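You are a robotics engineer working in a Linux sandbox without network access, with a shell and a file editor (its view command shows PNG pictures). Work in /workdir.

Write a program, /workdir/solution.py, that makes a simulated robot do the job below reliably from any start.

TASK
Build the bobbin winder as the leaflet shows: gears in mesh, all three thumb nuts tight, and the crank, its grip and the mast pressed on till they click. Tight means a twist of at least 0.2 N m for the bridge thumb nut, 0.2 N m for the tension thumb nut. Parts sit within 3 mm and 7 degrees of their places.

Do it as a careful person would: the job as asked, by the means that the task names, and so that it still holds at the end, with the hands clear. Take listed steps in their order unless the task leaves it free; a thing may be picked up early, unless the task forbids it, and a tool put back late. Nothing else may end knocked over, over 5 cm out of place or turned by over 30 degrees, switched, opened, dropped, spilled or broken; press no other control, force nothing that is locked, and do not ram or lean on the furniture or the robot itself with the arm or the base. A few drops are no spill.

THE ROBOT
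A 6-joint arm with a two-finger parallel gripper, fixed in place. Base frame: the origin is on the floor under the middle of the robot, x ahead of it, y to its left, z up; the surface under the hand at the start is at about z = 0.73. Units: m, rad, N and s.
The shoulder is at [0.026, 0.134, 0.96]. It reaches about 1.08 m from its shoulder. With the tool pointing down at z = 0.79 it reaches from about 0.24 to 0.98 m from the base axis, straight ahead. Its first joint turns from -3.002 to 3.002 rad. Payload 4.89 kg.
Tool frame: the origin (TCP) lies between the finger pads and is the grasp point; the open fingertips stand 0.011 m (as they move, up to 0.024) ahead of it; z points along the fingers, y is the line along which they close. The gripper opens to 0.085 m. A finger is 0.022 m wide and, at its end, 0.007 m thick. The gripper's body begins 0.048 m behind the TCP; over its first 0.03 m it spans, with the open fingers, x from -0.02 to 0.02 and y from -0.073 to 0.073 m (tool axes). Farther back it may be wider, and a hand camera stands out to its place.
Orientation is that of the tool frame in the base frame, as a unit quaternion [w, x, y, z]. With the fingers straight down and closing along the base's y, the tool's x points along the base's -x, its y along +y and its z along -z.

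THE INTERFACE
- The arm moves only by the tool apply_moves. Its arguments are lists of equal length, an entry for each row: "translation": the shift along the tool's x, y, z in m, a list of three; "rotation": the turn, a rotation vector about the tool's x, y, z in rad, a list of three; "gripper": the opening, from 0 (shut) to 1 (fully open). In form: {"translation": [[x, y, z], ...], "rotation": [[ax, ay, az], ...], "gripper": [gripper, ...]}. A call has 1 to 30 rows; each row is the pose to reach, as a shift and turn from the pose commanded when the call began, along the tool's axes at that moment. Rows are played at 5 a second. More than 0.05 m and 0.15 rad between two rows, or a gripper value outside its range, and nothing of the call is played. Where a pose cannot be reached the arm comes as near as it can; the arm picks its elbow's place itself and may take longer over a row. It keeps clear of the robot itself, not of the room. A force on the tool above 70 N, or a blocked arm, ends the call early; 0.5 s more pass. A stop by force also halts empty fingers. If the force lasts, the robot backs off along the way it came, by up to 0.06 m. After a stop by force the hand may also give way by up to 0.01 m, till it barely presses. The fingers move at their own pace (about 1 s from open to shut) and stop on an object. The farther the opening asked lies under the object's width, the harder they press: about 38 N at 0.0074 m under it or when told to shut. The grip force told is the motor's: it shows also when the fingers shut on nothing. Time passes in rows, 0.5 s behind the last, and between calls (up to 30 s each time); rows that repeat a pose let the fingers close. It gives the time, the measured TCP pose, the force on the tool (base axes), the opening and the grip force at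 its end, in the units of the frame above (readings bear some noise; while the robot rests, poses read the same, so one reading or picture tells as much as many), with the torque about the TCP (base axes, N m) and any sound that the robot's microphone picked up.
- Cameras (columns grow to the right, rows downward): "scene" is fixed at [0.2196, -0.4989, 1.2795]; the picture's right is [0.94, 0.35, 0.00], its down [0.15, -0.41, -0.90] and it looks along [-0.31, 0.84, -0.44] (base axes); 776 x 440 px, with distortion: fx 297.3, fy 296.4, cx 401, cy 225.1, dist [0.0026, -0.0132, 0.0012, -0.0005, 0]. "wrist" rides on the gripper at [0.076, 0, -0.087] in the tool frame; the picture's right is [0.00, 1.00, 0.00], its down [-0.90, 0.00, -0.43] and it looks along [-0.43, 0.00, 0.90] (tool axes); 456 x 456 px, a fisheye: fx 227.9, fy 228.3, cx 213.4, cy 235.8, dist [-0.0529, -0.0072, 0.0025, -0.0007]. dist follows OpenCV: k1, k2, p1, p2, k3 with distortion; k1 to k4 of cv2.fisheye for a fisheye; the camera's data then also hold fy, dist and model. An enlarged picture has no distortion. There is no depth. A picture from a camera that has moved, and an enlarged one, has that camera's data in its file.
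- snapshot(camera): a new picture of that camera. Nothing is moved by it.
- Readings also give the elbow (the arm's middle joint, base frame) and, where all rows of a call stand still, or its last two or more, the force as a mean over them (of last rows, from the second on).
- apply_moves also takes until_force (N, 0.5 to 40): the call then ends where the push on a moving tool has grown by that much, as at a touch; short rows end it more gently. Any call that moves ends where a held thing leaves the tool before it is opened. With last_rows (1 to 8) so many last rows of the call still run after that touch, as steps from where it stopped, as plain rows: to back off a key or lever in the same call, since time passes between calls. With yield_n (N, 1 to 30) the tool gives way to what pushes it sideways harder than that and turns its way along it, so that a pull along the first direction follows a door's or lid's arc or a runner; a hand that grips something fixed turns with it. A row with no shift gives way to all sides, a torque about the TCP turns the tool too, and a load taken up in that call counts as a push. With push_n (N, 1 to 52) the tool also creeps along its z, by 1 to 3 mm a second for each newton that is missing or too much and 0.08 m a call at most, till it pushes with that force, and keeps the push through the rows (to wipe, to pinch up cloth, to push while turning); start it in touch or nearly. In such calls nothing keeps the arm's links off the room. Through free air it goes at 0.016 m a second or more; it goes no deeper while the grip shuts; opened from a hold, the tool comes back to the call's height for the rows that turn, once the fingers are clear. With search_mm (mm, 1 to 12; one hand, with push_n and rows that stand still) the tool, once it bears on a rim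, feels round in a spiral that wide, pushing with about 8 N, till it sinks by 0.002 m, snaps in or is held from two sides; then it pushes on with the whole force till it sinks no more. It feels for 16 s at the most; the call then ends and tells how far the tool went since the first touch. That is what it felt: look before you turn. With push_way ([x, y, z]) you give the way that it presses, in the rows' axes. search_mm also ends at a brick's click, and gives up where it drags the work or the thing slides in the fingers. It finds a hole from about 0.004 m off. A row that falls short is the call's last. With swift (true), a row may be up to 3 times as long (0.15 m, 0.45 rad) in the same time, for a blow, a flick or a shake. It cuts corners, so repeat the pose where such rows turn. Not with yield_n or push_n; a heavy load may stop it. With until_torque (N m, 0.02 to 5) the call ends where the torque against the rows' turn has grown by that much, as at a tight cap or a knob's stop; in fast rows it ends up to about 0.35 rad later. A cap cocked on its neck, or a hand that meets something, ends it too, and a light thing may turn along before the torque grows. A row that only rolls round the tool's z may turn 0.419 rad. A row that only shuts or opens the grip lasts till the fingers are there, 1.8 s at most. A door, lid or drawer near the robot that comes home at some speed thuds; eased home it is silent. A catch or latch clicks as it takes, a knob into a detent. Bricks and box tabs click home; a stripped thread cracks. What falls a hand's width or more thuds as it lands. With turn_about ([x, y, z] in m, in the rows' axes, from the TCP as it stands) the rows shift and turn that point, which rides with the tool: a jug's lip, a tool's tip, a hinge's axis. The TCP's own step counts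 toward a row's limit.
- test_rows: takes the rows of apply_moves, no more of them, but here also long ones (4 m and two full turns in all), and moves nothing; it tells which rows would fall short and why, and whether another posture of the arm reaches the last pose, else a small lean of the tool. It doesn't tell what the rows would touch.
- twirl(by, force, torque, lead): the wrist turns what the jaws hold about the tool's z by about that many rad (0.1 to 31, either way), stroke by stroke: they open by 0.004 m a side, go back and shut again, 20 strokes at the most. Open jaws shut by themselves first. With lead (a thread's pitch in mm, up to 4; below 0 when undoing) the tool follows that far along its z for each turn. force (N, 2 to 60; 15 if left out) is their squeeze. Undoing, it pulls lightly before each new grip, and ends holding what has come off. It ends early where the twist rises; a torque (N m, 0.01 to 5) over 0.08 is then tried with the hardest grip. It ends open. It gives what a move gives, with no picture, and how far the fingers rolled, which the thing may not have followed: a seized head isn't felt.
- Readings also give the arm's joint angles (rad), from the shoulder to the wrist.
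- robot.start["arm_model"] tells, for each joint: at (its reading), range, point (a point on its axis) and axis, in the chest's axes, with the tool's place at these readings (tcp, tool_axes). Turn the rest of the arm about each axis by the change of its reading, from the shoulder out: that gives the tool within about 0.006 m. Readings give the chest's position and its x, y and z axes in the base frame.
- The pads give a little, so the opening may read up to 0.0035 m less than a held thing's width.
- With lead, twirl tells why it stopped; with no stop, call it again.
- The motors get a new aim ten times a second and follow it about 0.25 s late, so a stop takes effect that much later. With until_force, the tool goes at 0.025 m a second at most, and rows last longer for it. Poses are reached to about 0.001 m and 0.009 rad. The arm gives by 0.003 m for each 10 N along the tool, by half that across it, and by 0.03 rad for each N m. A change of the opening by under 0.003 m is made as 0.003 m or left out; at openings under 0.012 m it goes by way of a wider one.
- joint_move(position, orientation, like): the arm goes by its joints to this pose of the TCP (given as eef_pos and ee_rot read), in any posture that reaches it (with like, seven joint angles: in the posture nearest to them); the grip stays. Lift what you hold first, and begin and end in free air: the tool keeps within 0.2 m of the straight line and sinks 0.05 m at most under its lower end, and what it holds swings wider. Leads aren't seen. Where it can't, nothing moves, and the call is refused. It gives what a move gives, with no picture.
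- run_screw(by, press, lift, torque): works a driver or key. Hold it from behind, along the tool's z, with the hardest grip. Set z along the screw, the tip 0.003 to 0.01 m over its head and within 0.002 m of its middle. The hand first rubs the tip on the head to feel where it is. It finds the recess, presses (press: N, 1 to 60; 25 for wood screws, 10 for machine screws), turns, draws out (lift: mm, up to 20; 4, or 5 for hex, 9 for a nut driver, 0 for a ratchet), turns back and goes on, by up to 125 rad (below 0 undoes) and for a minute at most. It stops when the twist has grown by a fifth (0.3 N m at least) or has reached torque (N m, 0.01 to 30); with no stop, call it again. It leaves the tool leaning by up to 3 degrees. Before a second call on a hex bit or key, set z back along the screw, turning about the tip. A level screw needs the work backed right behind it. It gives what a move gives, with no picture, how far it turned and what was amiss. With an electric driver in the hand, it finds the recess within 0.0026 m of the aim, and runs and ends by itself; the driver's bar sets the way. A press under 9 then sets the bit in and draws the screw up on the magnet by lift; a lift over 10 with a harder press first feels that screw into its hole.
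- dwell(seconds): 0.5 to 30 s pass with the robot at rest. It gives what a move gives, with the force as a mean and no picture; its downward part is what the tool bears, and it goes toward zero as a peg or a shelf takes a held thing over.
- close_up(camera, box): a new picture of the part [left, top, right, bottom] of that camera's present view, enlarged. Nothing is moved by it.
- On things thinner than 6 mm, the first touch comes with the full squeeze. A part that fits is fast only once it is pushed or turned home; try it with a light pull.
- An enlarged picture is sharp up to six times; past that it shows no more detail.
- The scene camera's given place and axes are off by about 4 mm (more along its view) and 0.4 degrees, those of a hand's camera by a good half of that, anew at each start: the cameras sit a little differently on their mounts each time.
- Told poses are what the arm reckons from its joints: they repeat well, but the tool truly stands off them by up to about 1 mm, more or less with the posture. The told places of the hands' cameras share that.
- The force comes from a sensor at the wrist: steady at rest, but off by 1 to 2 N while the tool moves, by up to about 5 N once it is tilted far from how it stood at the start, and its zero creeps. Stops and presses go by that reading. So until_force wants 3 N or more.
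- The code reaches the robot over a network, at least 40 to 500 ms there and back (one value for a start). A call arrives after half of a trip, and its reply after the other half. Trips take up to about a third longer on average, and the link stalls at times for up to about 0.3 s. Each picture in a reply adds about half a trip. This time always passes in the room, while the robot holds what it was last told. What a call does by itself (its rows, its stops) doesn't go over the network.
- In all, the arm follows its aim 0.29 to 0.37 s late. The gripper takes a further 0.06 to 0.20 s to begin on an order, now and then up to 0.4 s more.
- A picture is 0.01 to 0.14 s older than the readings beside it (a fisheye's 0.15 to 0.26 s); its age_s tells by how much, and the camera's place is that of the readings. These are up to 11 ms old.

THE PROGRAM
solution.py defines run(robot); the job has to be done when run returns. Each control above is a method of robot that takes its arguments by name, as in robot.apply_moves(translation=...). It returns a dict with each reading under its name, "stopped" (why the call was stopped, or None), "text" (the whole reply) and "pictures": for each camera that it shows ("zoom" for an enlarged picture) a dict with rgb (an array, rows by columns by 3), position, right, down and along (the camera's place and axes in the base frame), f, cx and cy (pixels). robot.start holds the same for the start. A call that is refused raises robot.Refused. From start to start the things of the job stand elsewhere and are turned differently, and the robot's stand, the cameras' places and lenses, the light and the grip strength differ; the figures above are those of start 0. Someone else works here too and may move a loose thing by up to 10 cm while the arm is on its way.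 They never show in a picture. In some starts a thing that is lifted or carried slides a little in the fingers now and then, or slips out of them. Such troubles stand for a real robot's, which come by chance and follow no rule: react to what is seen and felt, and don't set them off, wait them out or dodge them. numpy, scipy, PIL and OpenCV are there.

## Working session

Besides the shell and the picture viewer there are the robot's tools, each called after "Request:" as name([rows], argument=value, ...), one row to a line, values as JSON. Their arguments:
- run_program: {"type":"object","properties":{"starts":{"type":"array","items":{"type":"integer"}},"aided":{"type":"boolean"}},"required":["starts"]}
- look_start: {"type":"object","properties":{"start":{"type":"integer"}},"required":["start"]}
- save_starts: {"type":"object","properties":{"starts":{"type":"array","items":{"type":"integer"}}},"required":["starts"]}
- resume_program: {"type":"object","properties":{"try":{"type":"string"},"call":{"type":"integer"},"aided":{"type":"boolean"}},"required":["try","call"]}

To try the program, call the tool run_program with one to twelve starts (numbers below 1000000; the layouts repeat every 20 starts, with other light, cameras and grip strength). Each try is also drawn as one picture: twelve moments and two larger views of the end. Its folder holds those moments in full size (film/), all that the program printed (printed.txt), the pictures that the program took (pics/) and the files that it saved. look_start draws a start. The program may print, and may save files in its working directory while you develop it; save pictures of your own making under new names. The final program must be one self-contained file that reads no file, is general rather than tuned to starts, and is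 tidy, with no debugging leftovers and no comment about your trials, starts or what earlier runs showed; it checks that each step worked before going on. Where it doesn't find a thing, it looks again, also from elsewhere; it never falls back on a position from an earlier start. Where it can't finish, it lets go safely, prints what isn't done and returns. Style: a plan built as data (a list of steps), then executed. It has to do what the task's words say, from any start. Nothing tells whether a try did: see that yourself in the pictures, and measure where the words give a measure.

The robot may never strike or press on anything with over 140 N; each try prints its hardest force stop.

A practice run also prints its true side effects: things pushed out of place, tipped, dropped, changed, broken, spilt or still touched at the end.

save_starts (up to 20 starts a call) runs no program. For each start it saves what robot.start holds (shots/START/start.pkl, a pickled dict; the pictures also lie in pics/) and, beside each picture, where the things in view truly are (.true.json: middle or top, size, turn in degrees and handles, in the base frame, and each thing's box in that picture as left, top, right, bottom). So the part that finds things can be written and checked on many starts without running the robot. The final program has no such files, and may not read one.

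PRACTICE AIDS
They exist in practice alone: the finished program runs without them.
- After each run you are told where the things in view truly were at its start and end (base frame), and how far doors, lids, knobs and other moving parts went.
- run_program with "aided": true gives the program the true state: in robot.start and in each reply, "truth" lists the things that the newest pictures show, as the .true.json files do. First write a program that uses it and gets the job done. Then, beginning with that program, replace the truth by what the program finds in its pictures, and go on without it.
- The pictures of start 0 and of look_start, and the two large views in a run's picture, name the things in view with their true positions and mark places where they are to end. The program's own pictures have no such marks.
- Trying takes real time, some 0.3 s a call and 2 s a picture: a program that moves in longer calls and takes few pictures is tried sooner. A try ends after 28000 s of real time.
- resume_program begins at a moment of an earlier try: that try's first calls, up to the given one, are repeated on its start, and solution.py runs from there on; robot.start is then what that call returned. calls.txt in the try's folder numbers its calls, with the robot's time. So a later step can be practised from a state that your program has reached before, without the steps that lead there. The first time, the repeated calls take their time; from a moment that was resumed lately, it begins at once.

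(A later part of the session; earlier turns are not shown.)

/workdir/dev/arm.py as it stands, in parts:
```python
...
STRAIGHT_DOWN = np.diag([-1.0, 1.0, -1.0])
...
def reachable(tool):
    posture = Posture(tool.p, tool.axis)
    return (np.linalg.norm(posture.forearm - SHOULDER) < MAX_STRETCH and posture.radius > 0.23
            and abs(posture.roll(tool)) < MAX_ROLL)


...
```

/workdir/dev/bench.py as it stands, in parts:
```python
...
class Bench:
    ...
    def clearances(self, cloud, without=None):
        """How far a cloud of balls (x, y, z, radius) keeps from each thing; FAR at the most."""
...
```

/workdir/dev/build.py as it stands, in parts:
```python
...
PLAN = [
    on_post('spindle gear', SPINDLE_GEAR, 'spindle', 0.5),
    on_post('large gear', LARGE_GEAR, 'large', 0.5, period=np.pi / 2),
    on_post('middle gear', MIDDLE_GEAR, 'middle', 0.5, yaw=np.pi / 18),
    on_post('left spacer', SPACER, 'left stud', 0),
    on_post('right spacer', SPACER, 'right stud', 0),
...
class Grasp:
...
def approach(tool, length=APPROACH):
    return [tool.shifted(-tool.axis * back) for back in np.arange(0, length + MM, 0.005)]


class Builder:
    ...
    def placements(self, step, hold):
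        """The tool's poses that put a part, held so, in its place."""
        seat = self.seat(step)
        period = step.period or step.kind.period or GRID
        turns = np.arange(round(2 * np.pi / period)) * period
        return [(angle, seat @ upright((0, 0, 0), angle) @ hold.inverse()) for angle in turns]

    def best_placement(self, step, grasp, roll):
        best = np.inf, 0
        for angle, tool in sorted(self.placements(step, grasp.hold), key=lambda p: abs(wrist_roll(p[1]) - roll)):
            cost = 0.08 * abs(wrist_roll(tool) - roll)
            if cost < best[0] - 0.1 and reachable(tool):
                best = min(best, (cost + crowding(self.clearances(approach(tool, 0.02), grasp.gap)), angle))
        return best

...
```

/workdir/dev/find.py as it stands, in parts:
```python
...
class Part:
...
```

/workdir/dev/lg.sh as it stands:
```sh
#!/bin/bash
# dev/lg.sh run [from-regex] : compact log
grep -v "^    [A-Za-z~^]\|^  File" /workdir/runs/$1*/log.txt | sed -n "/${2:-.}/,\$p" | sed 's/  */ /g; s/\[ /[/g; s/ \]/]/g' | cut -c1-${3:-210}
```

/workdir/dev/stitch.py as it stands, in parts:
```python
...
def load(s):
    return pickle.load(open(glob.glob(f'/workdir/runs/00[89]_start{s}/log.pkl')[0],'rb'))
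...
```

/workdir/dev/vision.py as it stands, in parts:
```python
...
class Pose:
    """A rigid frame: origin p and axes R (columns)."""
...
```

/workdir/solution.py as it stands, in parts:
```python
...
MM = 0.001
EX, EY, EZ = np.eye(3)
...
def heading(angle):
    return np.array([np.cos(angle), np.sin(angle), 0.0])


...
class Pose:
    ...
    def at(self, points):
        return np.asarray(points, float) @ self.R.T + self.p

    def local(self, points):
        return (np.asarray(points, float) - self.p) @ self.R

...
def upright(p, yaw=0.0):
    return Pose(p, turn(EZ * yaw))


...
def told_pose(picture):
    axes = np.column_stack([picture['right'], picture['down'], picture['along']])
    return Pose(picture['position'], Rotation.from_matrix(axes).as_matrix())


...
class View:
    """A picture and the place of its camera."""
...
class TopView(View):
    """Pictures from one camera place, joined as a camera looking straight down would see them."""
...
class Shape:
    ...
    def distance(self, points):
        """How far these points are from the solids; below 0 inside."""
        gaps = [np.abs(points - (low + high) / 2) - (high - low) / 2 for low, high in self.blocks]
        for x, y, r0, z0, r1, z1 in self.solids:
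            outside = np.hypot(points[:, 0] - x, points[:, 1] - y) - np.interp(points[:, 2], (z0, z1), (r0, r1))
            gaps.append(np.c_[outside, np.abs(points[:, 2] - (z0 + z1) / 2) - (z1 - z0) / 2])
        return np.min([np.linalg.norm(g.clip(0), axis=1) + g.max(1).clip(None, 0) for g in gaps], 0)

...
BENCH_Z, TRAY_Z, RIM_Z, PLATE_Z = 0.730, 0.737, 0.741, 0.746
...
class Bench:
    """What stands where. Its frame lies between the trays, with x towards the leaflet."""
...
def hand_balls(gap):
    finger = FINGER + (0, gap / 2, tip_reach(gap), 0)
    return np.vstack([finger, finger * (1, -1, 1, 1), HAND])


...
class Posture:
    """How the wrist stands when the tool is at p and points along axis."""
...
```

```bash
cd /workdir; cat dev/build.py
```

```text
# ----------------------------------------------------------------------------- the plan

@dataclass(frozen=True)
class Step:
    """One part and its place on a host: the base or an earlier step's part (mm, in the host's frame)."""
    name: str
    kind: Kind
    host: str
    place: tuple
    rise: float             # how far above its place the part begins to go over something
    finish: str = 'set'     # 'set', 'screw' or 'press'
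    yaw: float = 0.0        # in the base's frame
    period: float = 0.0     # the turn after which its place is the same, if that is not the kind's own


def on_post(name, kind, post, z, finish='set', **more):
    x, y, height = POSTS[post][:3]
    return Step(name, kind, 'base', (x, y, z), height - z, finish, **more)


PLAN = [
    on_post('spindle gear', SPINDLE_GEAR, 'spindle', 0.5),
    on_post('large gear', LARGE_GEAR, 'large', 0.5, period=np.pi / 2),
    on_post('middle gear', MIDDLE_GEAR, 'middle', 0.5, yaw=np.pi / 18),
    on_post('left spacer', SPACER, 'left stud', 0),
    on_post('right spacer', SPACER, 'right stud', 0),
    Step('bridge', BRIDGE, 'base', (39, 0, 14), 37),
    on_post('left thumb nut', BLACK_NUT, 'left stud', 20, 'screw'),
    on_post('right thumb nut', BLACK_NUT, 'right stud', 20, 'screw'),
    Step('crank', CRANK, 'large gear', (0, 0, 40), 10, 'press'),
    Step('crank grip', GRIP, 'crank', (THROW, 0, 15), 12, 'press'),
    on_post('felt', FELT, 'tension', 10),
    on_post('lower disc', DISC, 'tension', 14),
    on_post('upper disc', DISC, 'tension', 18),
    on_post('spring', SPRING, 'tension', 22),
    on_post('tension thumb nut', BRASS_NUT, 'tension', 37, 'screw'),
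    on_post('cone holder', HOLDER, 'cone', 0),
    Step('thread cone', CONE, 'cone holder', (0, 0, 4), 28),
    Step('bobbin', BOBBIN, 'spindle gear', (0, 0, 21.5), 16),
    on_post('thread mast', MAST, 'mast', 0, 'press'),
]


# ----------------------------------------------------------------------------- the builder

TRAVEL_ROOM = 0.014
APPROACH = 0.035
LEVEL = np.radians(5)
GRID = np.radians(15)


@dataclass
class Grasp:
    hold: Pose      # the part's pose in the tool's frame
    gap: float      # the opening with which the fingers come and go
    cost: float


def crowding(clearances):
    """A cost for coming close to things; infinite for touching one."""
    return np.inf if clearances.min() < 0.3 * MM else float(np.exp(-clearances / (4 * MM)).sum())


def approach(tool, length=APPROACH):
    return [tool.shifted(-tool.axis * back) for back in np.arange(0, length + MM, 0.005)]


class Builder:
    def __init__(self, robot):
        self.arm = Arm(robot)
        self.bench = None
        self.held = None        # the part in the fingers, with its pose in the tool's frame
        self.wanted = []
        self.last_seen = {}

    # ------------------------------------------------------------------------- getting about

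    def clearances(self, tools, gap, without=None, held=None):
        hand = hand_balls(gap)
        if held:
            hull = held.pose.at(held.kind.shape.hull)
            hand = np.vstack([hand, np.c_[hull, np.zeros(len(hull))]])
        cloud = [np.c_[tool.at(hand[:, :3]), hand[:, 3]] for tool in tools]
        return self.bench.clearances(np.vstack(cloud + [Posture(t.p, t.axis).balls for t in tools]), without)

    def travel(self, goal, gap=None):
        """Goes up as far as needed, across, and down to the goal."""
        start = self.arm.pose
        count = 3 + int(np.linalg.norm(goal.p - start.p) / 0.015 + abs(wrist_roll(goal) - wrist_roll(start)) / 0.15)
        low = max(start.p[2], goal.p[2])
        for z in np.arange(low, max(low + MM, 1.08), 0.015):
            over = [Pose((*pose.p[:2], z), pose.R) for pose in (start, goal)]
            way = between(*over, np.linspace(0, 1, count))
            if all(self.clearances(way, g, held=self.held).min() > TRAVEL_ROOM for g in {self.arm.gap, gap} - {None}):
                break
        self.arm.move(*over, goal, gap=gap)

    def stand_over(self, point, height, yaw, gap=FULL_GAP):
        """Brings the camera as nearly over a point, and the hand as near to this yaw, as it can."""
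        inward = unit((SHOULDER - point) * (1, 1, 0))
        options = [(pull * 30 + rise * 10 + abs(off), pull, rise, off) for pull in np.arange(0, 0.3, 0.03)
                   for rise in np.arange(0, 0.2, 0.03) for off in np.arange(-5, 7) * np.pi / 6]
        for _, pull, rise, off in sorted(options):
            axes = hand_axes(yaw + off)
            tool = Pose(point + pull * inward + (height + rise) * EZ - axes @ CAMERA_MOUNT.p, axes)
            if reachable(tool) and self.clearances([tool], gap).min() > TRAVEL_ROOM:
                return self.travel(tool, gap)
        raise Trouble('there is no place to look from')

    def screens(self, without=None):
        tool = self.arm.pose
        return (self.bench.assembly(without) + [part.body for part in self.bench.loose if part is not without]
                + [(finger_screen(self.arm.gap), tool)] + ([(self.held.kind.shape, tool @ self.held.pose)] if self.held else []))

    # ------------------------------------------------------------------------- taking stock

    def survey(self):
        arm = self.arm
        yaw = np.pi / 4
        high = Pose(heading(yaw) * 0.55 + 1.25 * EZ, hand_axes(yaw))
        arm.move(Pose((*arm.pose.p[:2], 1.1), arm.pose.R), high, gap=FULL_GAP)
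        picture = arm.robot.snapshot(camera='wrist')['pictures']['wrist']

        def overview():
            view = View(picture, told_pose(picture), arm.balance)
            return TopView([view], heading(yaw) * 0.636 + TRAY_Z * EZ, 0.7, 0.0025, yaw - np.pi / 2)
        arm.balance = white_balance(overview())
        self.bench = Bench(overview())
        self.find_base()
        self.calibrate()
        tops = []
        for i, tray in enumerate(self.bench.trays):
            tops.append(self.scan(tray.pose.p + 0.03 * self.bench.frame.R[:, 0]))
            self.bench.trays[i] = Tray(tops[-1], patches(opened(BLUE.mask(tops[-1].image), 5))[0])
        self.bench.take_stock(tops, self.wanted)

    def missing(self):
        kinds = list(self.wanted)
        for part in self.bench.loose:
            kinds.remove(part.kind)
        return kinds

    def search(self, kind):
        """Looks over the bench, first where the part was last, till one of this kind shows."""
        bench = self.bench
        near = self.last_seen.get(kind, bench.frame.p)
        stations = [bench.front.at((x, y, 0)) for x in (0.15, 0.36) for y in np.linspace(-1, 1, 4) * (bench.spread + 0.12)]
        for centre in [near] + sorted(stations, key=lambda centre: np.linalg.norm(centre - near)):
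            top = self.scan(centre * (1, 1, 0) + TRAY_Z * EZ)
            bench.review(top)
            bench.take_stock([top], self.missing())
            if any(part.kind is kind for part in bench.loose):
                return
        raise Trouble(f'the {kind.name} is not to be found')

    def scan(self, centre):
        self.stand_over(centre, 0.42, self.bench.frame.yaw)
        return self.arm.scan(centre * (1, 1, 0) + PLATE_Z * EZ, 0.24, 3)

    def find_base(self):
        bench = self.bench
        self.stand_over(bench.base.p, 0.36, bench.frame.yaw)
        view = self.arm.look(bench.base.p, 0.17)
        fits = []
        for end in (0, np.pi):
            tries = [slide_search(BASE, upright(bench.base.p, bench.base.yaw + end + off), view, (EX, EY), 0.025)
                     for off in np.radians(np.arange(-6, 6.1, 1))]
            pose = refine(BASE, max(tries, key=lambda t: t[0])[1], [view], np.array([0.005, 0.005, 0, 0, 0, 0.03]),
                          reaches=(4, 2, 1.5, 1))
            marks = slide_search(POST_SET, pose, view, (EX, EY), 0.004)
            fits.append((marks[0], pose))
        bench.base = max(fits, key=lambda fit: fit[0])[1]

    def calibrate(self):
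        bench, arm = self.bench, self.arm
        views, poses = [], []
        for roll, over, spots in ((0, -1, (-0.085, 0)), (1.3, 1, (0, 0.098)), (2.6, -1, (-0.085, 0)),
                                  (0, 1, (0, 0.098)), (-1.3, -1, (-0.085, 0)), (-2.6, 1, (0, 0.098))):
            tool = Posture(bench.base.at([0.06 * over, 0, 0.16]), -EZ).tool(roll)
            self.travel(tool.shifted(-0.03 * tool.R[:, 0]))
            for x in spots:
                view = arm.look(bench.base.at([x, 0, 0.02]), 0.065)
                screens = [(finger_screen(arm.gap), arm.pose)]
                pose = slide_search(POST_SET, bench.base, view, (EX, EY), 0.007, screens)[1]
                pose = refine(POST_SET, pose, [view], np.array([0.003, 0.003, 0.003, 0, 0, 0.01]), screens)
                if support(POST_SET, pose, [view], screens) > 0.35:
                    views.append(view)
                    poses.append(pose)
        if len(views) < 5:
            raise Trouble('the posts of the base cannot be made out')
        arm.mount_error, bench.base = calibrate(POST_SET, poses, views, PLATE_Z)

    # ------------------------------------------------------------------------- picking up

    def placements(self, step, hold):
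        """The tool's poses that put a part, held so, in its place."""
        seat = self.seat(step)
        period = step.period or step.kind.period or GRID
        turns = np.arange(round(2 * np.pi / period)) * period
        return [(angle, seat @ upright((0, 0, 0), angle) @ hold.inverse()) for angle in turns]

    def best_placement(self, step, grasp, roll):
        best = np.inf, 0
        for angle, tool in sorted(self.placements(step, grasp.hold), key=lambda p: abs(wrist_roll(p[1]) - roll)):
            cost = 0.08 * abs(wrist_roll(tool) - roll)
            if cost < best[0] - 0.1 and reachable(tool):
                best = min(best, (cost + crowding(self.clearances(approach(tool, 0.02), grasp.gap)), angle))
        return best

    def choose_grasp(self, part, step):
        kind = part.kind
        x, z, depth, width = np.array(kind.hold) * MM
        up, roll = part.pose.R[2], wrist_roll(self.arm.pose)
        askew = part.pose.tilt > LEVEL
        first = bearing(up) if askew else -part.pose.yaw
        yaws = (0, np.pi) if kind.period > np.pi else first + np.arange(24) * GRID
        options = []
        for pitch in np.radians([0, *[s * a for a in (12, 24, 36, 48, 60, 75, 90) for s in (-1, 1)]]):
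            for yaw in yaws:
                axes = hand_axes(yaw, pitch)
                world = part.pose.R @ axes
                lean = np.arccos(np.clip(-world[2, 2], -1, 1))
                if lean > 0.9:
                    continue
                base = lean + 2 * abs(world[2, 1]) + (1 + 0.3 * abs(pitch)) * (pitch != 0)
                base += 3 * (pitch > 1.1 or pitch < -0.65) + 0.08 * abs(wrist_roll(Pose(part.middle, world)) - roll)
                for shallow in (0, 1.5 * MM, 3 * MM):
                    for offset in (0, -5 * MM, 5 * MM):
                        tool = Pose((x, 0, z), axes) @ Pose((offset, 0, depth - shallow - tip_reach(width)))
                        for room in (10 * MM, 5 * MM):
                            cost = base + 300 * shallow + 120 * abs(offset) + 0.4 * (room < 10 * MM)
                            options.append(Grasp(tool.inverse(), width + room, cost))
        best = Grasp(None, 0, np.inf)
        for grasp in sorted(options, key=lambda grasp: grasp.cost):
            if grasp.cost >= best.cost - 0.3:
                break
            tool = part.pose @ grasp.hold.inverse()
            if reachable(tool) and reachable(tool.shifted(0.1 * EZ - APPROACH * tool.axis)):
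                grasp.cost += crowding(self.clearances(approach(tool), grasp.gap, part))
                if kind.period > np.pi and grasp.cost < best.cost:
                    grasp.cost += min(3.0, self.best_placement(step, grasp, wrist_roll(tool))[0])
                best = min(best, grasp, key=lambda grasp: grasp.cost)
        if best.hold is None:
            raise Trouble(f'the fingers cannot get at the {kind.name}')
        return best

    def inspect(self, part, step):
        """Looks at a loose part from above and from its grasp; gives the grasp, or None if the part is not there."""
        kind, arm, bench = part.kind, self.arm, self.bench
        tool = part.pose @ self.choose_grasp(part, step).hold.inverse()
        self.stand_over(part.middle, 0.12 + 1.6 * part.radius, bearing(-tool.R[:, 0]))
        top = arm.scan(part.middle, 0.025 + part.radius, 1)
        screens = self.screens(part)
        lean = 0.1 if part.pose.tilt > LEVEL or kind is CRANK else 0.002
        pose = slide_search(kind.shape, part.pose, top, (EX, EY), 0.005, screens)[1]
        pose = refine(kind.shape, pose, [top], np.array([0.002, 0.002, lean / 100, lean, lean, 0.05]), screens)
        seen = [Part(kind, pose, likeness(kind, pose, [top], screens))]
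        for toppled in (False, True):
            if max(other.score for other in seen) < SURE:
                seen += sightings(kind, top, bench.floor, toppled, 2, screens)
        seen = [other for other in seen if other.score > LIKELY]
        if not seen:
            return None
        part.pose = max(seen, key=lambda other: other.score).pose
        grasp = self.choose_grasp(part, step)
        tool = part.pose @ grasp.hold.inverse()
        self.travel(tool.shifted(-tool.axis * self.standoff(kind)), grasp.gap)
        view = arm.look(part.middle, 0.008 + part.radius)
        lean = 0.1 if part.pose.tilt > LEVEL or kind is CRANK else 0.002
        pose = part.pose
        if lean > 0.01:
            pose = slide_search(kind.shape, pose, view, [unit(top.pose.p - part.middle)], 0.008, self.screens(part))[1]
        part.pose = refine(kind.shape, pose, [top, view], np.array([0.002, 0.002, lean / 30, lean, lean, 0.05]), screens)
        part.score = likeness(kind, part.pose, [top, view], screens)
        return grasp if part.score > LIKELY else None

    def standoff(self, kind):
        x, z, depth, _ = kind.hold
        return (kind.size[2] - z + depth) * MM + 0.018

    def pick(self, part, grasp):
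        arm, kind = self.arm, part.kind
        tool = part.pose @ grasp.hold.inverse()
        way = tool.axis * self.standoff(kind)
        if arm.feel(tool.shifted(-way), way, 0.004, 6):
            raise Trouble(f'the fingers met something on their way to the {kind.name}')
        width = kind.hold[3] * MM
        arm.grip(width - 0.008)
        if not -0.0045 < arm.gap - width < 0.002:
            raise Trouble(f'the fingers did not close on the {kind.name}')
        self.bench.loose.remove(part)
        self.held = Part(kind, grasp.hold)
        self.held.pose, self.held.score = self.fit_held(np.array([1, 1, 0.02, 2, 2, 50]) * MM, part.pose)
        arm.move(arm.pose.shifted(0.004 * EZ), arm.pose.shifted(0.025 * EZ), rest=0)

    def fit_held(self, slack, pose=None):
        arm, kind = self.arm, self.held.kind
        part = Part(kind, arm.pose @ self.held.pose)
        view = arm.look(part.middle, part.radius + 0.005)
        screens = [(finger_screen(arm.gap), arm.pose)]
        pose = arm.pose @ self.held.pose if pose is None else pose
        pose = slide_search(kind.shape, pose, view, arm.pose.R.T[:2], 0.002, screens)[1]
        pose = refine(kind.shape, pose, [view], slack, screens, reaches=(0.8, 0.5, 0.4), axes=arm.pose.R)
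        return arm.pose.inverse() @ pose, support(kind.shape, pose, [view], screens)

    def set_down(self):
        """Stands the held part on a free spot nearby."""
        arm, bench, held = self.arm, self.bench, self.held
        kind, gap = held.kind, (held.kind.hold[3] + 10) * MM
        radius = kind.size[0] * MM + 0.025
        disc = np.vstack([circle(r, 4)[0] for r in np.arange(5, radius / MM, 8)])
        spots = [bench.front.at((x, y, 0)) for x in np.arange(0.06, 0.36, 0.02) for y in np.arange(-0.5, 0.5, 0.02)]
        for spot in sorted(spots, key=lambda spot: np.linalg.norm(spot - arm.pose.p) + 2 * max(0, np.hypot(*spot[:2]) - 0.75)):
            level = bench.floor(spot)
            if level not in (BENCH_Z, TRAY_Z):
                continue
            spot[2] = level
            if bench.clearances(np.c_[disc + spot, np.zeros(len(disc))]).min() < 3.5 * MM or any(
                    bench.floor(p) != level for p in disc[::9] + spot):
                continue
            options = []
            for yaw in np.arange(12) * np.pi / 6:
                tool = upright(spot, yaw) @ held.pose.inverse()
                if reachable(tool) and reachable(tool.shifted(0.1 * EZ)):
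                    room = self.clearances(approach(tool.shifted(4 * MM * EZ)) + [tool.shifted(0.03 * EZ)], gap)
                    options.append((crowding(room) + 0.1 * abs(wrist_roll(tool) - wrist_roll(arm.pose)), yaw, tool))
            if options and min(options)[0] < 1.5:
                break
        else:
            raise Trouble(f'there is no free spot for the {kind.name}')
        tool = min(options)[2]
        self.travel(tool.shifted(0.02 * EZ))
        arm.feel(tool.shifted(0.02 * EZ), -0.026 * EZ, 0.0015, 4)
        part = Part(kind, upright((*(arm.pose @ held.pose).p[:2], level), min(options)[1]), SURE)
        self.release(gap)
        bench.loose.append(part)

    def release(self, gap):
        kind = self.held.kind
        self.arm.grip(gap)
        self.held = None
        self.arm.move(self.arm.pose.shifted(-self.arm.pose.axis * self.standoff(kind)))

    def fetch(self, step):
        """Takes a part for this step, upright and square in the fingers."""
        bench, kind = self.bench, step.kind
        for _ in range(8):
            if not any(part.kind is kind for part in bench.loose):
                self.search(kind)
            part = min((part for part in bench.loose if part.kind is kind), key=lambda part: part.pose.tilt - part.score)
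            self.last_seen[kind] = part.middle
            grasp = self.inspect(part, step)
            if grasp is None:
                bench.loose.remove(part)
                bench.refuted.append(part)
                continue
            self.pick(part, grasp)
            if part.pose.tilt < LEVEL and grasp.hold.tilt > np.pi - LEVEL:
                return grasp
            self.set_down()
        raise Trouble(f'the {kind.name} cannot be taken up')

    # ------------------------------------------------------------------------- mounting

    def seat(self, step):
        bench = self.bench
        host = Pose() if step.host == 'base' else bench.mounted[step.host].pose
        host = upright(host.p, host.yaw)
        yaw = step.yaw
        if step.kind is CRANK:
            yaw = wrap(host.yaw, np.pi / 2)
        return bench.base @ upright(host.at(np.array(step.place) * MM), yaw)

    def sight_base(self, step):
        arm, bench = self.arm, self.bench
        view = arm.look(self.seat(step).p + 0.02 * arm.pose.R[:, 0], 0.09)
        screens = self.screens()[2:]
        pose = slide_search(POST_SET, bench.base, view, (EX, EY), 0.003, screens)[1]
        pose = refine(POST_SET, pose, [view], np.array([1, 1, 0, 0, 0, 1]) * MM, screens)

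    def sight_mounted(self, part, slack):
        arm, bench = self.arm, self.bench
        world = Part(part.kind, bench.base @ part.pose)
        view = arm.look(world.middle, world.radius + 0.01)
        pose = refine(part.kind.shape, world.pose, [view], slack, self.screens(part))
        part.pose = bench.base.inverse() @ pose

    def mount(self, step):
        arm, bench = self.arm, self.bench
        if step.host != 'base':
            host = bench.mounted[step.host]
            self.stand_over(self.seat(step).p, 0.15, bearing(-arm.pose.R[:, 0]))
            self.sight_mounted(host, np.array([1, 1, 0.02, 1, 1, 30]) * MM)
        grasp = self.fetch(step)
        grasp.hold = self.held.pose
        cost, angle = self.best_placement(step, grasp, wrist_roll(arm.pose))
        if cost == np.inf:
            raise Trouble(f'there is no room to mount the {step.name}')

        def home():
            return self.seat(step) @ upright((0, 0, 0), angle) @ self.held.pose.inverse()
        hover = (step.rise + 10) * MM * EZ
        self.travel(home().shifted(hover))
        self.sight_base(step)
        self.held.pose, _ = self.fit_held(np.array([1, 1, 0.02, 2, 2, 50]) * MM)
        arm.feel(home().shifted(hover), -hover - 3 * MM * EZ, 0.0015, 8, yield_n=2)
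        self.left(home())
        if step.finish == 'screw':
            for _ in range(5):
                arm.take(arm.robot.twirl(by=31, force=15, torque=0.3, lead=1.0))
                self.left(home())
                if 'twist' in arm.reply['text']:
                    break
        if step.finish == 'press':
            arm.play([arm.pose] * 15, push_n=48)
            self.left(home())
        part = Part(step.kind, bench.base.inverse() @ self.seat(step) @ upright((0, 0, 0), angle))
        self.release(grasp.gap)
        self.sight_mounted(part, np.array([0.1, 0.1, 3, 5, 5, 50]) * MM)
        bench.mounted[step.name] = part
        self.wanted.remove(step.kind)

    def left(self, home):
        return self.arm.pose.p[2] - home.p[2]

    def recover(self):
        arm = self.arm
        if self.held and arm.gap < self.held.kind.hold[3] * MM - 0.0045:
            self.last_seen[self.held.kind] = arm.pose.p
            self.held = None
        arm.move(arm.pose.shifted(0.05 * EZ))
        if self.held:
            self.set_down()

    def execute(self, plan):
        self.wanted = [step.kind for step in PLAN]
        self.survey()
        for step in plan:
            for attempt in range(3):
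                try:
                    self.mount(step)
                    break
                except Trouble as trouble:
                    print(step.name, trouble)
                    log('TROUBLE', trouble)
                    self.recover()
            else:
                break
        self.arm.move(self.arm.pose.shifted(0.08 * EZ))


def run(robot):
    Builder(robot).execute(PLAN)
```

View /workdir/start0/pics/000_scene.png

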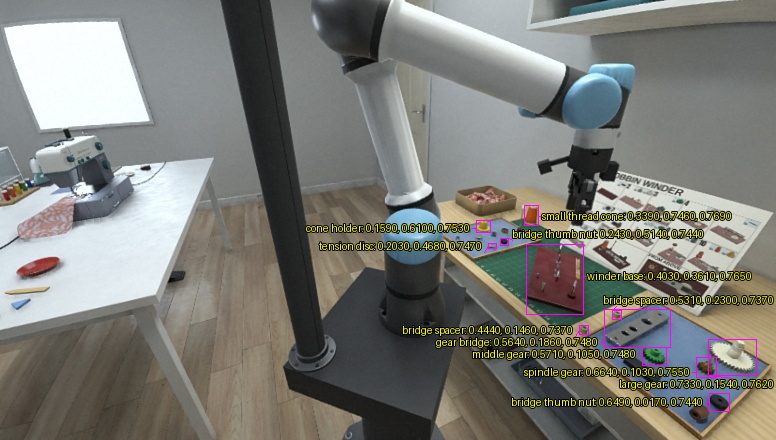

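```bash
cd /workdir; dev/lg.sh 016; ls runs/016_start2 runs/016_start2/film tmp | head -120
```

```text
rough base [438.22 378.09 746.] yaw 74.4 tilt 0.0
mount [-0.55 -1.84 -2.08] [0.29 -0.27 -1.51] base [436.66 376.16 746.] yaw 74.5 tilt 0.0
 #24 t 54.8 z 1068.9 gap 85.1 gf 0.1 F [0.2 -0.7 -1.6] Tz 0.01 
stock bridge 0.80; cone holder 0.89; middle gear 0.88; thread mast 0.65; large gear 0.70; spindle gear 0.80; crank 0.70; tension disc 0.87; tension disc 0.84; spring 0.75; bobbin 0.72; felt 0.60; thread cone 0.
== spindle gear t=66.9 real 76
 grasp [694.88 97.99 737.] yaw -6.3 tilt 0.1 sc 0.80 cost 0.09 gap 24 pitch 0 roll -0.21 [0. 0. 35.46]
 inspect o003 d [0.02 -0.34 0.] rot [-0.06 0.02 -0.02] sup [0.71] z 737.0
 grasp [694.46 98.25 737.] yaw -6.4 tilt 0.1 sc 0.80 cost 0.09 gap 24 pitch 0 roll -0.21 [0. 0. 35.46]
 inspect o004 d [0.16 -0.12 0.07] rot [0.04 0.03 -0.01] sup [0.66, 0.77] z 737.1
 #49 t 111.0 z 772.0 gap 13.2 gf 32.4 F [-0.1 -0.1 -0.6] Tz 0.0 
 fit_held o006 d [0.3 0.19 0.] rot [0.01 -0. -1.16] sup [0.75] z 737.1
 sight_base o007 d [0.04 0.14 -0.] rot [-0. 0. 0.02] sup [0.62] z 746.0
 fit_held o008 d [0.27 -0.1 0.] rot [0. -0. -0.11] sup [0.75] z 773.5
 #55 until_force=8 yield_n=2 t 124.9 z 782.2 gap 13.2 gf 32.9 F [0.3 0. -0.7] Tz 0.01 STOP: stopped in row 21: touch 
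 left 0.91 side [0.32 0.21]
 #56 t 126.8 z 782.2 gap 23.5 gf 0.1 F [0.1 0. -0.8] Tz 0.01 
 sight_mounted o009 d [0.14 -0.15 1.05] rot [0.15 0.14 0.48] sup [0.78] z 747.6
== large gear t=128.9 real 116
 grasp [724. 218.59 737.] yaw 7.4 tilt 0.3 sc 0.70 cost 0.07 gap 31 pitch 0 roll 0.14 [0. 0. 36.76]
 inspect o010 d [0.25 0.13 0.] rot [-0.04 -0.07 -0.08] sup [0.81] z 737.0
 grasp [723.8 218.62 737.] yaw 7.3 tilt 0.2 sc 0.70 cost 0.07 gap 31 pitch 0 roll 0.14 [0. 0. 36.76]
 inspect o011 d [0.07 -0.06 0.12] rot [-0.15 -0.05 0.02] sup [0.78, 0.73] z 737.1
 #64 t 145.8 z 773.3 gap 19.9 gf 30.9 F [0.4 -0.9 -0.2] Tz 0.02 
 fit_held o013 d [-0.05 -0.1 0.] rot [0.01 0.02 0.03] sup [0.65] z 737.1
 sight_base o014 d [0.09 0.23 -0.] rot [-0. 0. -0.] sup [0.78] z 746.0
 fit_held o015 d [0.18 -0.24 -0.] rot [-0.03 -0.01 0.47] sup [0.25] z 782.8
 #70 until_force=8 yield_n=2 t 161.2 z 783.1 gap 19.6 gf 30.1 F [-1.2 -1.1 6.6] Tz 0.02 
 left 0.58 side [-1.18 0.92]
 #71 t 163.5 z 783.1 gap 30.8 gf 0.1 F [0.2 -0.3 -0.5] Tz 0.0 
 sight_mounted o016 d [0.46 0.11 0.72] rot [-0.07 0.02 -2.93] sup [0.66] z 747.2
== middle gear t=165.7 real 149
 grasp [639.03 117.26 737.] yaw 17.7 tilt 0.0 sc 0.88 cost 0.07 gap 25 pitch 0 roll 0.81 [0. 0. 36.45]
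 inspect o017 d [-0.01 0.18 -0.] rot [-0.01 -0.02 -0.07] sup [0.87] z 737.0
 grasp [638.93 117.34 737.] yaw 17.7 tilt 0.1 sc 0.88 cost 0.07 gap 25 pitch 0 roll 0.81 [0. 0. 36.45]
 inspect o018 d [0.03 0.01 0.04] rot [-0.02 0. -0.01] sup [0.87, 0.83] z 737.0
 #79 t 180.0 z 773.7 gap 14.8 gf 32.3 F [0. -0.2 -0.8] Tz 0.0 
 fit_held o020 d [0.1 -0.07 0.] rot [-0. 0.02 -0.03] sup [0.78] z 737.0
 sight_base o021 d [-0.1 -0.02 -0.] rot [-0. 0. 0.02] sup [0.79] z 746.0
 fit_held o022 d [-0.13 -0.08 0.] rot [0. 0.02 -0.04] sup [0.73] z 776.4
 #85 until_force=8 yield_n=2 t 194.9 z 783.7 gap 14.8 gf 33.2 F [-0.1 0. -0.5] Tz 0.01 STOP: stopped in row 23: touch 
 left 0.54 side [0.51 -0.1]
 #86 t 196.8 z 783.6 gap 24.9 gf 0.0 F [-0.3 -0.1 -1.1] Tz 0.01 
 sight_mounted o023 d [0.15 -0.01 0.55] rot [-0.05 0.15 0.21] sup [0.81] z 747.1
== left spacer t=198.7 real 182
 grasp [571.47 276.94 730.] yaw 4.3 tilt 0.0 sc 0.47 cost 0.56 gap 26 pitch 0 roll 2.09 [0. 0. 27.92]
 inspect o024 d [0.24 0.05 0.] rot [0. 0. 0.] sup [0.82] z 730.0
 grasp [571.26 277.59 730.] yaw 4.3 tilt 0.0 sc 0.47 cost 0.44 gap 26 pitch 0 roll 2.09 [0. 0. 27.92]
 inspect o025 d [-0.26 0.06 0.06] rot [0.01 0.02 0.] sup [0.69, 0.89] z 730.1
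 #94 t 213.3 z 758.1 gap 15.7 gf 32.2 F [-0.4 -0.6 -1.1] Tz 0.01 
 fit_held o027 d [-0.14 -0.12 0.] rot [-0. -0. 0.] sup [0.95] z 730.1
 sight_base o028 d [-0.05 0.11 0.] rot [-0. 0. 0.04] sup [0.65] z 746.0
 fit_held o029 d [0.22 -0.1 0.] rot [-0. -0. 0.] sup [0.87] z 794.0
 #100 until_force=8 yield_n=2 t 229.3 z 778.4 gap 15.7 gf 32.3 F [-0.1 -0.2 -0.4] Tz 0.01 
 #101 until_force=8 yield_n=2 t 231.6 z 774.0 gap 15.7 gf 32.5 F [0.5 -0.9 0.2] Tz 0.03 STOP: stopped in row 5: touch 
 left 0.11 side [0.83 0.23]
 #102 t 233.6 z 774.0 gap 25.5 gf 0.0 F [0.7 -0.9 -0.6] Tz 0.03 
 sight_mounted o030 d [0.25 -0.07 0.68] rot [0.08 0.36 0.] sup [0.68] z 746.7
== right spacer t=235.5 real 214
 grasp [529.78 111.85 737.] yaw -0.6 tilt 0.0 sc 0.43 cost 1.50 gap 26 pitch 0 roll 0.31 [0. 0. 27.92]
 inspect o031 d [-0.51 -0.18 -0.] rot [0. -0. 0.] sup [0.58] z 737.0
 grasp [530.22 112.26 737.] yaw -0.6 tilt 0.0 sc 0.43 cost 1.51 gap 26 pitch 0 roll 0.31 [0. 0. 27.92]
 inspect o032 d [-0.06 -0.1 -0.04] rot [-0.02 0.01 0.] sup [0.55, 0.86] z 737.0
 #110 t 254.3 z 764.8 gap 14.8 gf 25.6 F [0.3 -0.2 0.1] Tz 0.01 
 fit_held o034 d [0.18 -0.03 -0.] rot [-0. 0. 0.] sup [0.93] z 737.0
TROUBLE there is no room to mount the right spacer
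 set down
 #115 until_force=4 t 268.2 z 764.6 gap 14.8 gf 25.3 F [0.3 -0.3 -0.1] Tz 0.02 STOP: stopped in row 17: touch 
 #116 t 270.0 z 764.6 gap 26.0 gf 0.0 F [-0.1 -0.2 -0.4] Tz 0.01 
== right spacer t=272.0 real 248
 grasp [588.75 150.2 737.] yaw -60.0 tilt 0.0 sc 0.45 cost 0.94 gap 26 pitch 0 roll -0.82 [0. 0. 27.92]
 inspect o035 d [-0.22 0.03 0.] rot [0. 0. 0.] sup [0.64] z 737.0
 grasp [588.43 150.13 737.] yaw -60.0 tilt 0.0 sc 0.45 cost 0.98 gap 26 pitch 0 roll -0.82 [0. 0. 27.92]
 inspect o036 d [0.15 -0.12 0.07] rot [-0.02 -0.02 -0.] sup [0.58, 0.65] z 737.1
 #123 t 286.1 z 764.6 gap 14.8 gf 29.3 F [-0.3 0.2 -0.6] Tz 0.01 
 fit_held o038 d [0.3 0.06 -0.] rot [0. -0. 0.01] sup [0.93] z 737.1
TROUBLE there is no room to mount the right spacer
 set down
 #128 until_force=4 t 298.1 z 764.5 gap 14.8 gf 28.8 F [0.3 -0.3 -0.3] Tz 0.02 STOP: stopped in row 18: touch 
 #129 t 300.2 z 764.5 gap 26.0 gf 0.0 F [0.2 -0.5 -0.8] Tz 0.01 
== right spacer t=302.1 real 273
 grasp [589.63 150.07 737.] yaw -60.0 tilt 0.0 sc 0.45 cost 0.86 gap 26 pitch 0 roll -0.82 [0. 0. 27.92]
 inspect o039 d [-0.34 -0.02 0.] rot [0. 0. 0.] sup [0.57] z 737.0
 grasp [589.54 149.95 737.] yaw -60.0 tilt 0.0 sc 0.45 cost 0.87 gap 26 pitch 0 roll -0.82 [0. 0. 27.92]
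 inspect o040 d [0. -0.12 0.05] rot [-0.02 0.01 -0.] sup [0.54, 0.74] z 737.1
 #136 t 315.4 z 764.9 gap 14.8 gf 25.0 F [-0.8 -0.7 -1.5] Tz -0.01 
 fit_held o042 d [0.18 0.17 -0.] rot [0. 0. 0.] sup [0.92] z 737.1
TROUBLE there is no room to mount the right spacer
 set down
 #141 until_force=4 t 327.3 z 765.0 gap 14.8 gf 24.9 F [-0.1 -1. -0.4] Tz 0.03 STOP: stopped in row 18: touch 
 #142 t 329.3 z 765.0 gap 26.0 gf 0.0 F [-0.1 -0.8 -0.6] Tz 0.03 
end real 301
runs/016_start2:
calls.txt
film
film.png
fits.pkl
log.txt
o001_survey_stock.png
o002_survey_stock.png
o003_spindle_gear_inspect.png
o004_spindle_gear_inspect.png
o005_spindle_gear_inspect.png
o006_spindle_gear_fit_held.png
o007_spindle_gear_sight_base.png
o008_spindle_gear_fit_held.png
o009_spindle_gear_sight_mounted.png
o010_large_gear_inspect.png
o011_large_gear_inspect.png
o012_large_gear_inspect.png
o013_large_gear_fit_held.png
o014_large_gear_sight_base.png
o015_large_gear_fit_held.png
o016_large_gear_sight_mounted.png
o017_middle_gear_inspect.png
o018_middle_gear_inspect.png
o019_middle_gear_inspect.png
o020_middle_gear_fit_held.png
o021_middle_gear_sight_base.png
o022_middle_gear_fit_held.png
o023_middle_gear_sight_mounted.png
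o024_left_spacer_inspect.png
o025_left_spacer_inspect.png
o026_left_spacer_inspect.png
o027_left_spacer_fit_held.png
o028_left_spacer_sight_base.png
o029_left_spacer_fit_held.png
o030_left_spacer_sight_mounted.png
o031_right_spacer_inspect.png
o032_right_spacer_inspect.png
o033_right_spacer_inspect.png
o034_right_spacer_fit_held.png
o035_right_spacer_inspect.png
o036_right_spacer_inspect.png
o037_right_spacer_inspect.png
o038_right_spacer_fit_held.png
o039_right_spacer_inspect.png
o040_right_spacer_inspect.png
o041_right_spacer_inspect.png
o042_right_spacer_fit_held.png
pics
printed.txt
solution.py

runs/016_start2/film:
00_0s.png
01_20s.png
02_39s.png
03_59s.png
04_101s.png
05_125s.png
06_143s.png
07_171s.png
08_208s.png
09_248s.png
10_298s.png
11_334s.png

tmp:
a.png
b.png
ba.py
c.png
cal_011_start0.pkl
cal_011_start9.pkl
col.py
d.png
dims.py
e.png
edg.py
fd.py
fd2.py
fd3.py
fd_0_0.png
fd_0_1.png
fd_10_0.png
fd_10_1.png
fd_11_0.png
fd_11_1.png
fd_12_0.png
fd_12_1.png
fd_13_0.png
fd_13_1.png
fd_14_0.png
fd_14_1.png
fd_15_0.png
fd_15_1.png
fd_16_0.png
fd_16_1.png
fd_17_0.png
fd_17_1.png
fd_18_0.png
fd_18_1.png
fd_1_0.png
fd_1_1.png
fd_2_0.png
fd_2_1.png
fd_3_0.png
fd_3_1.png
fd_4_0.png
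fd_4_1.png
fd_5_0.png
fd_5_1.png
fd_6_0.png
fd_6_1.png
fd_7_0.png
fd_7_1.png
fd_8_0.png
fd_8_1.png
fd_9_0.png
fd_9_1.png
log.pkl
```

```bash
cd /workdir; cat dev/mont.py; R=runs/016_start2; python3 dev/mont.py 3 $R/o013* $R/o015* $R/o016* $R/o001* $R/o002* $R/film/09_248s.png; python3 -c "
from PIL import Image; print(Image.open('tmp/a.png').size, Image.open('$R/film/09_248s.png').size)"
```

```text
import sys,cv2,numpy as np
n=int(sys.argv[1]); ims=[cv2.imread(f) for f in sys.argv[2:]]
h,w=ims[0].shape[:2]; ims=[cv2.resize(i,(w,h)) for i in ims]
while len(ims)%n: ims.append(ims[0]*0)
m=np.vstack([np.hstack(ims[i:i+n]) for i in range(0,len(ims),n)])
f=min(1,1700/m.shape[1],1500/m.shape[0]); cv2.imwrite('/workdir/tmp/a.png',cv2.resize(m,None,fx=f,fy=f,interpolation=cv2.INTER_AREA))
(1368, 912) (640, 400)
```

View /workdir/tmp/a.png

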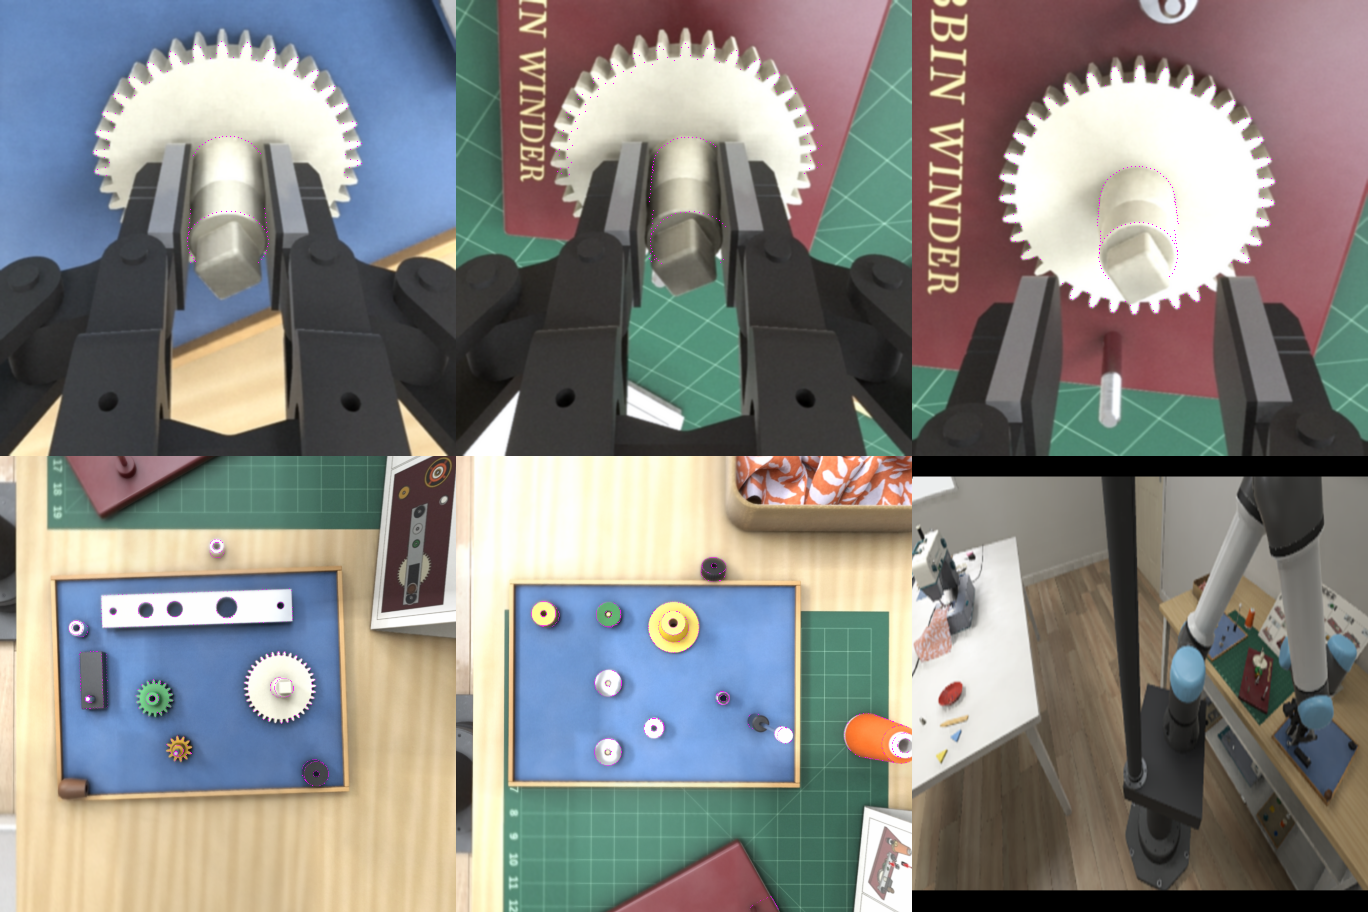

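```bash
cd /workdir; ls runs/016_start2/pics | head -5; head -8 runs/016_start2/calls.txt | cut -c1-200; cat > tmp/leaf.py <<'E'
import runpy, json, glob, numpy as np, cv2, sys
G = runpy.run_path('/workdir/solution.py'); globals().update(G)
f = sorted(glob.glob('/workdir/runs/016_start2/pics/*wrist.png'))
print(f[:3])
f = f[1] if '000' in f[0] else f[0]
pic = json.load(open(f[:-3]+'json')); pic['rgb'] = cv2.imread(f)[..., ::-1]
view = View(pic, told_pose(pic)); yaw=np.pi/4
top = TopView([view], heading(yaw) * 0.636 + TRAY_Z * EZ, 0.7, 0.0025, yaw - np.pi / 2)
b = Bench(top); b.base = upright((.43666,.37616,.746), np.radians(74.5))
for s, p in b.furniture: print(s.blocks/MM, b.frame.local(p.p)/MM, np.degrees(p.yaw-b.frame.yaw))
stud = b.base.at((.126,0,0)); print('stud', b.frame.local(stud)/MM)
sh, wh = b.furniture[0]
for roll in np.arange(-2.8,2.9,0.4):
    tool = Posture(stud+0.028*EZ, -EZ).tool(roll)
    h = hand_balls(0.026); c = np.c_[tool.at(h[:,:3]), h[:,3]]
    pb = Posture(tool.p, tool.axis).balls
    d = sh.distance(wh.local(c[:,:3]))-c[:,3]
    print(round(roll,1), round(d.min()/MM,1), h[d.argmin()]/MM, (sh.distance(wh.local(pb[:,:3]))-pb[:,3])/MM)
cv2.imwrite('/workdir/tmp/a.png', cv2.resize(top.image[...,::-1].astype('u1'), None, fx=1.6, fy=1.6))
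E
python3 tmp/leaf.py
```

```text
000_scene.json
000_scene.png
000_wrist.json
000_wrist.png
002_wrist.json
1 4.0 s apply_moves
2 4.5 s snapshot
3 9.3 s apply_moves
4 9.9 s close_up
5 14.1 s apply_moves
6 14.7 s close_up
7 15.4 s close_up
8 20.1 s apply_moves
['/workdir/runs/016_start2/pics/000_wrist.png', '/workdir/runs/016_start2/pics/002_wrist.png']
[[[  -3. -200.  -20.]
  [ 100.  200.  325.]]] [ 333.64 -161.96    0.  ] 13.519810078506005
[[[ 77.11 481.53   0.  ]
  [292.86 668.18  90.  ]]] [0. 0. 0.] 0.0
stud [102.98  69.07  16.  ]
-2.8 136.0 [ 80.   4. -86.  24.] [227.04 313.48 336.  ]
-2.4 151.4 [  9.    45.   -28.53  12.  ] [227.04 313.48 336.  ]
-2.0 144.7 [  9.    45.   -28.53  12.  ] [227.04 313.48 336.  ]
-1.6 144.2 [ -8.  60. -62.  16.] [227.04 313.48 336.  ]
-1.2 146.1 [ -9.    45.   -28.53  12.  ] [227.04 313.48 336.  ]
-0.8 155.3 [ -9.    45.   -28.53  12.  ] [227.04 313.48 336.  ]
-0.4 164.2 [-9.5  20.   21.77  2.  ] [227.04 313.48 336.  ]
-0.0 167.4 [ -9.5  -20.    21.77   2.  ] [227.04 313.48 336.  ]
0.4 160.7 [ -9.5  -20.    21.77   2.  ] [227.04 313.48 336.  ]
0.8 150.0 [ -9.   -45.   -28.53  12.  ] [227.04 313.48 336.  ]
1.2 144.4 [ -9.   -45.   -28.53  12.  ] [227.04 313.48 336.  ]
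1.6 143.9 [  8. -60. -62.  16.] [227.04 313.48 336.  ]
2.0 147.0 [  9.   -45.   -28.53  12.  ] [227.04 313.48 336.  ]
2.4 152.0 [ 80.  -4. -86.  24.] [227.04 313.48 336.  ]
2.8 134.4 [ 80.  -4. -86.  24.] [227.04 313.48 336.  ]
```

View /workdir/tmp/a.png

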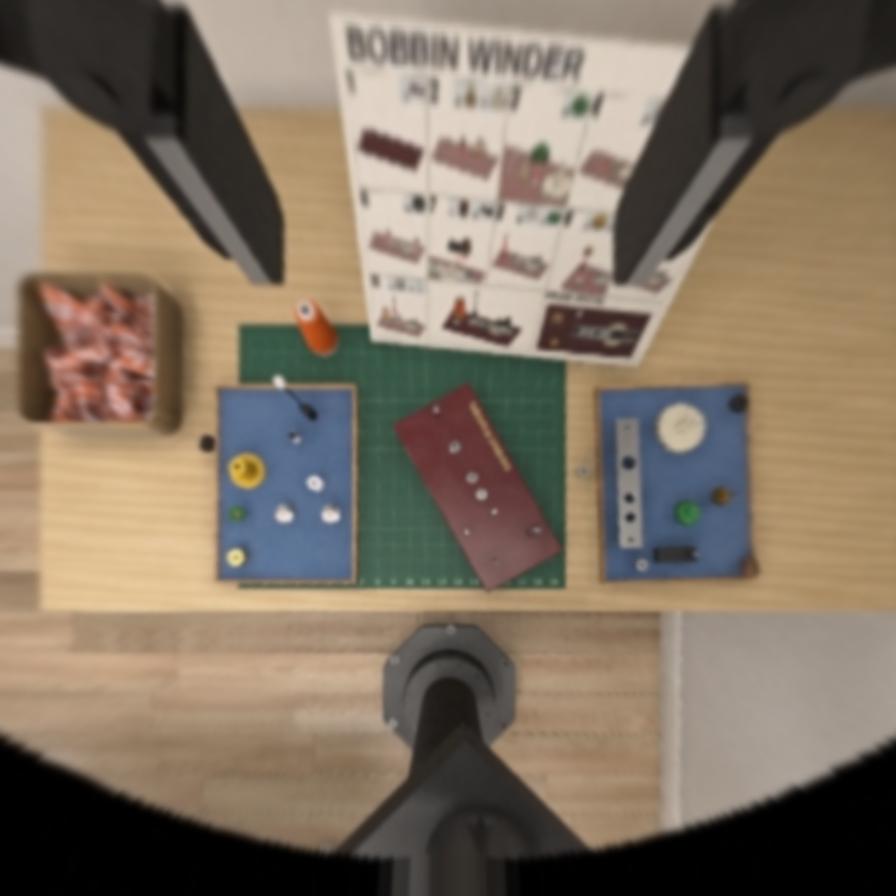

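```bash
cd /workdir; sed -i 's/^b = Bench(top)/view = View(pic, told_pose(pic), white_balance(top)); print(white_balance(top)); top = TopView([view], heading(yaw) * 0.636 + TRAY_Z * EZ, 0.7, 0.0025, yaw - np.pi \/ 2)\nb = Bench(top)/' tmp/leaf.py; python3 tmp/leaf.py
```

```text
['/workdir/runs/016_start2/pics/000_wrist.png', '/workdir/runs/016_start2/pics/002_wrist.png']
[1.14 1.22 1.3 ]
[[[  -3.   -214.41  -20.  ]
  [ 100.    214.41  325.  ]]] [203.65 -38.77   0.  ] -5.824351340094496
[[[ 74.94 476.95   0.  ]
  [300.13 673.19  90.  ]]] [0. 0. 0.] 0.0
stud [102.95  69.3   16.  ]
-2.8 70.0 [ 80.   4. -86.  24.] [166.24 251.49 253.07]
-2.4 82.5 [ 80.   4. -86.  24.] [166.24 251.49 253.07]
-2.0 79.7 [  9.    45.   -28.53  12.  ] [166.24 251.49 253.07]
-1.6 79.0 [  9.    45.   -28.53  12.  ] [166.24 251.49 253.07]
-1.2 79.0 [ -9.    45.   -28.53  12.  ] [166.24 251.49 253.07]
-0.8 83.8 [-9.5  20.   21.77  2.  ] [166.24 251.49 253.07]
-0.4 87.7 [-9.5  20.   21.77  2.  ] [166.24 251.49 253.07]
-0.0 94.1 [-9.5  20.   21.77  2.  ] [166.24 251.49 253.07]
0.4 88.1 [ -9.5  -20.    21.77   2.  ] [166.24 251.49 253.07]
0.8 84.0 [ -9.5  -20.    21.77   2.  ] [166.24 251.49 253.07]
1.2 79.2 [ -9.   -45.   -28.53  12.  ] [166.24 251.49 253.07]
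1.6 79.2 [  9.   -45.   -28.53  12.  ] [166.24 251.49 253.07]
2.0 79.5 [  9.   -45.   -28.53  12.  ] [166.24 251.49 253.07]
2.4 83.7 [ 80.  -4. -86.  24.] [166.24 251.49 253.07]
2.8 70.6 [ 80.  -4. -86.  24.] [166.24 251.49 253.07]
```

```bash
cd /workdir; grep stock runs/016_start2/log.txt; cat >> tmp/leaf.py <<'E'
B = Builder.__new__(Builder); B.bench = b
for s in PLAN[:4]:
    b.mounted[s.name] = Part(s.kind, upright(np.array(s.place)*MM + [0,0,0.0007], s.yaw))
g = Grasp(Pose((0,0,0.02792), STRAIGHT_DOWN), 0.026, 0)
print(B.best_placement(PLAN[4], g, 0.3))
for a, tool in B.placements(PLAN[4], g.hold)[:12]:
    print(round(np.degrees(a)), reachable(tool), B.clearances(approach(tool, .02), .026)/MM)
E
python3 tmp/leaf.py | tail -14
```

```text
stock bridge 0.80; cone holder 0.89; middle gear 0.88; thread mast 0.65; large gear 0.70; spindle gear 0.80; crank 0.70; tension disc 0.87; tension disc 0.84; spring 0.75; bobbin 0.72; felt 0.60; thread cone 0.41; black thumb nut 0.56; brass thumb nut 0.55; black thumb nut 0.48^32; spacer 0.47; spacer 0.43; crank grip 0.35^86 [19]
2.8 70.6 [ 80.  -4. -86.  24.] [166.24 251.49 253.07]
(0.5416310262472013, np.float64(0.0))
0 True [20.15 30.   30.   30.   30.   30.   30.    4.65 10.   30.    8.86 30.   30.  ]
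15 True [20.15 30.   30.   30.   30.   30.   30.    4.65 10.   30.    4.59 30.   30.  ]
30 True [20.15 30.   30.   30.   30.   30.   30.    4.65 10.   30.   -0.19 30.   30.  ]
45 True [20.15 30.   30.   30.   30.   30.   30.    4.65 10.   30.   -4.08 30.   30.  ]
60 True [20.15 30.   30.   30.   30.   30.   30.    4.65 10.   30.   -6.02 30.   30.  ]
75 True [20.15 30.   30.   30.   30.   30.   30.    4.65 10.   30.   -5.54 30.   30.  ]
90 True [20.15 30.   30.   30.   30.   30.   30.    4.65 10.   30.   -4.   30.   30.  ]
105 True [20.15 30.   30.   30.   30.   30.   30.    4.65 10.   30.   -5.54 30.   30.  ]
120 True [20.15 30.   30.   30.   30.   30.   30.    4.65 10.   30.   -6.02 30.   30.  ]
135 False [20.15 30.   30.   30.   30.   30.   30.    4.65 10.   30.   -4.08 30.   30.  ]
150 False [20.15 30.   30.   30.   30.   30.   30.    4.65 10.   30.   -0.19 30.   30.  ]
165 True [20.15 30.   30.   30.   30.   30.   30.    4.65 10.   30.    4.59 30.   30.  ]
```

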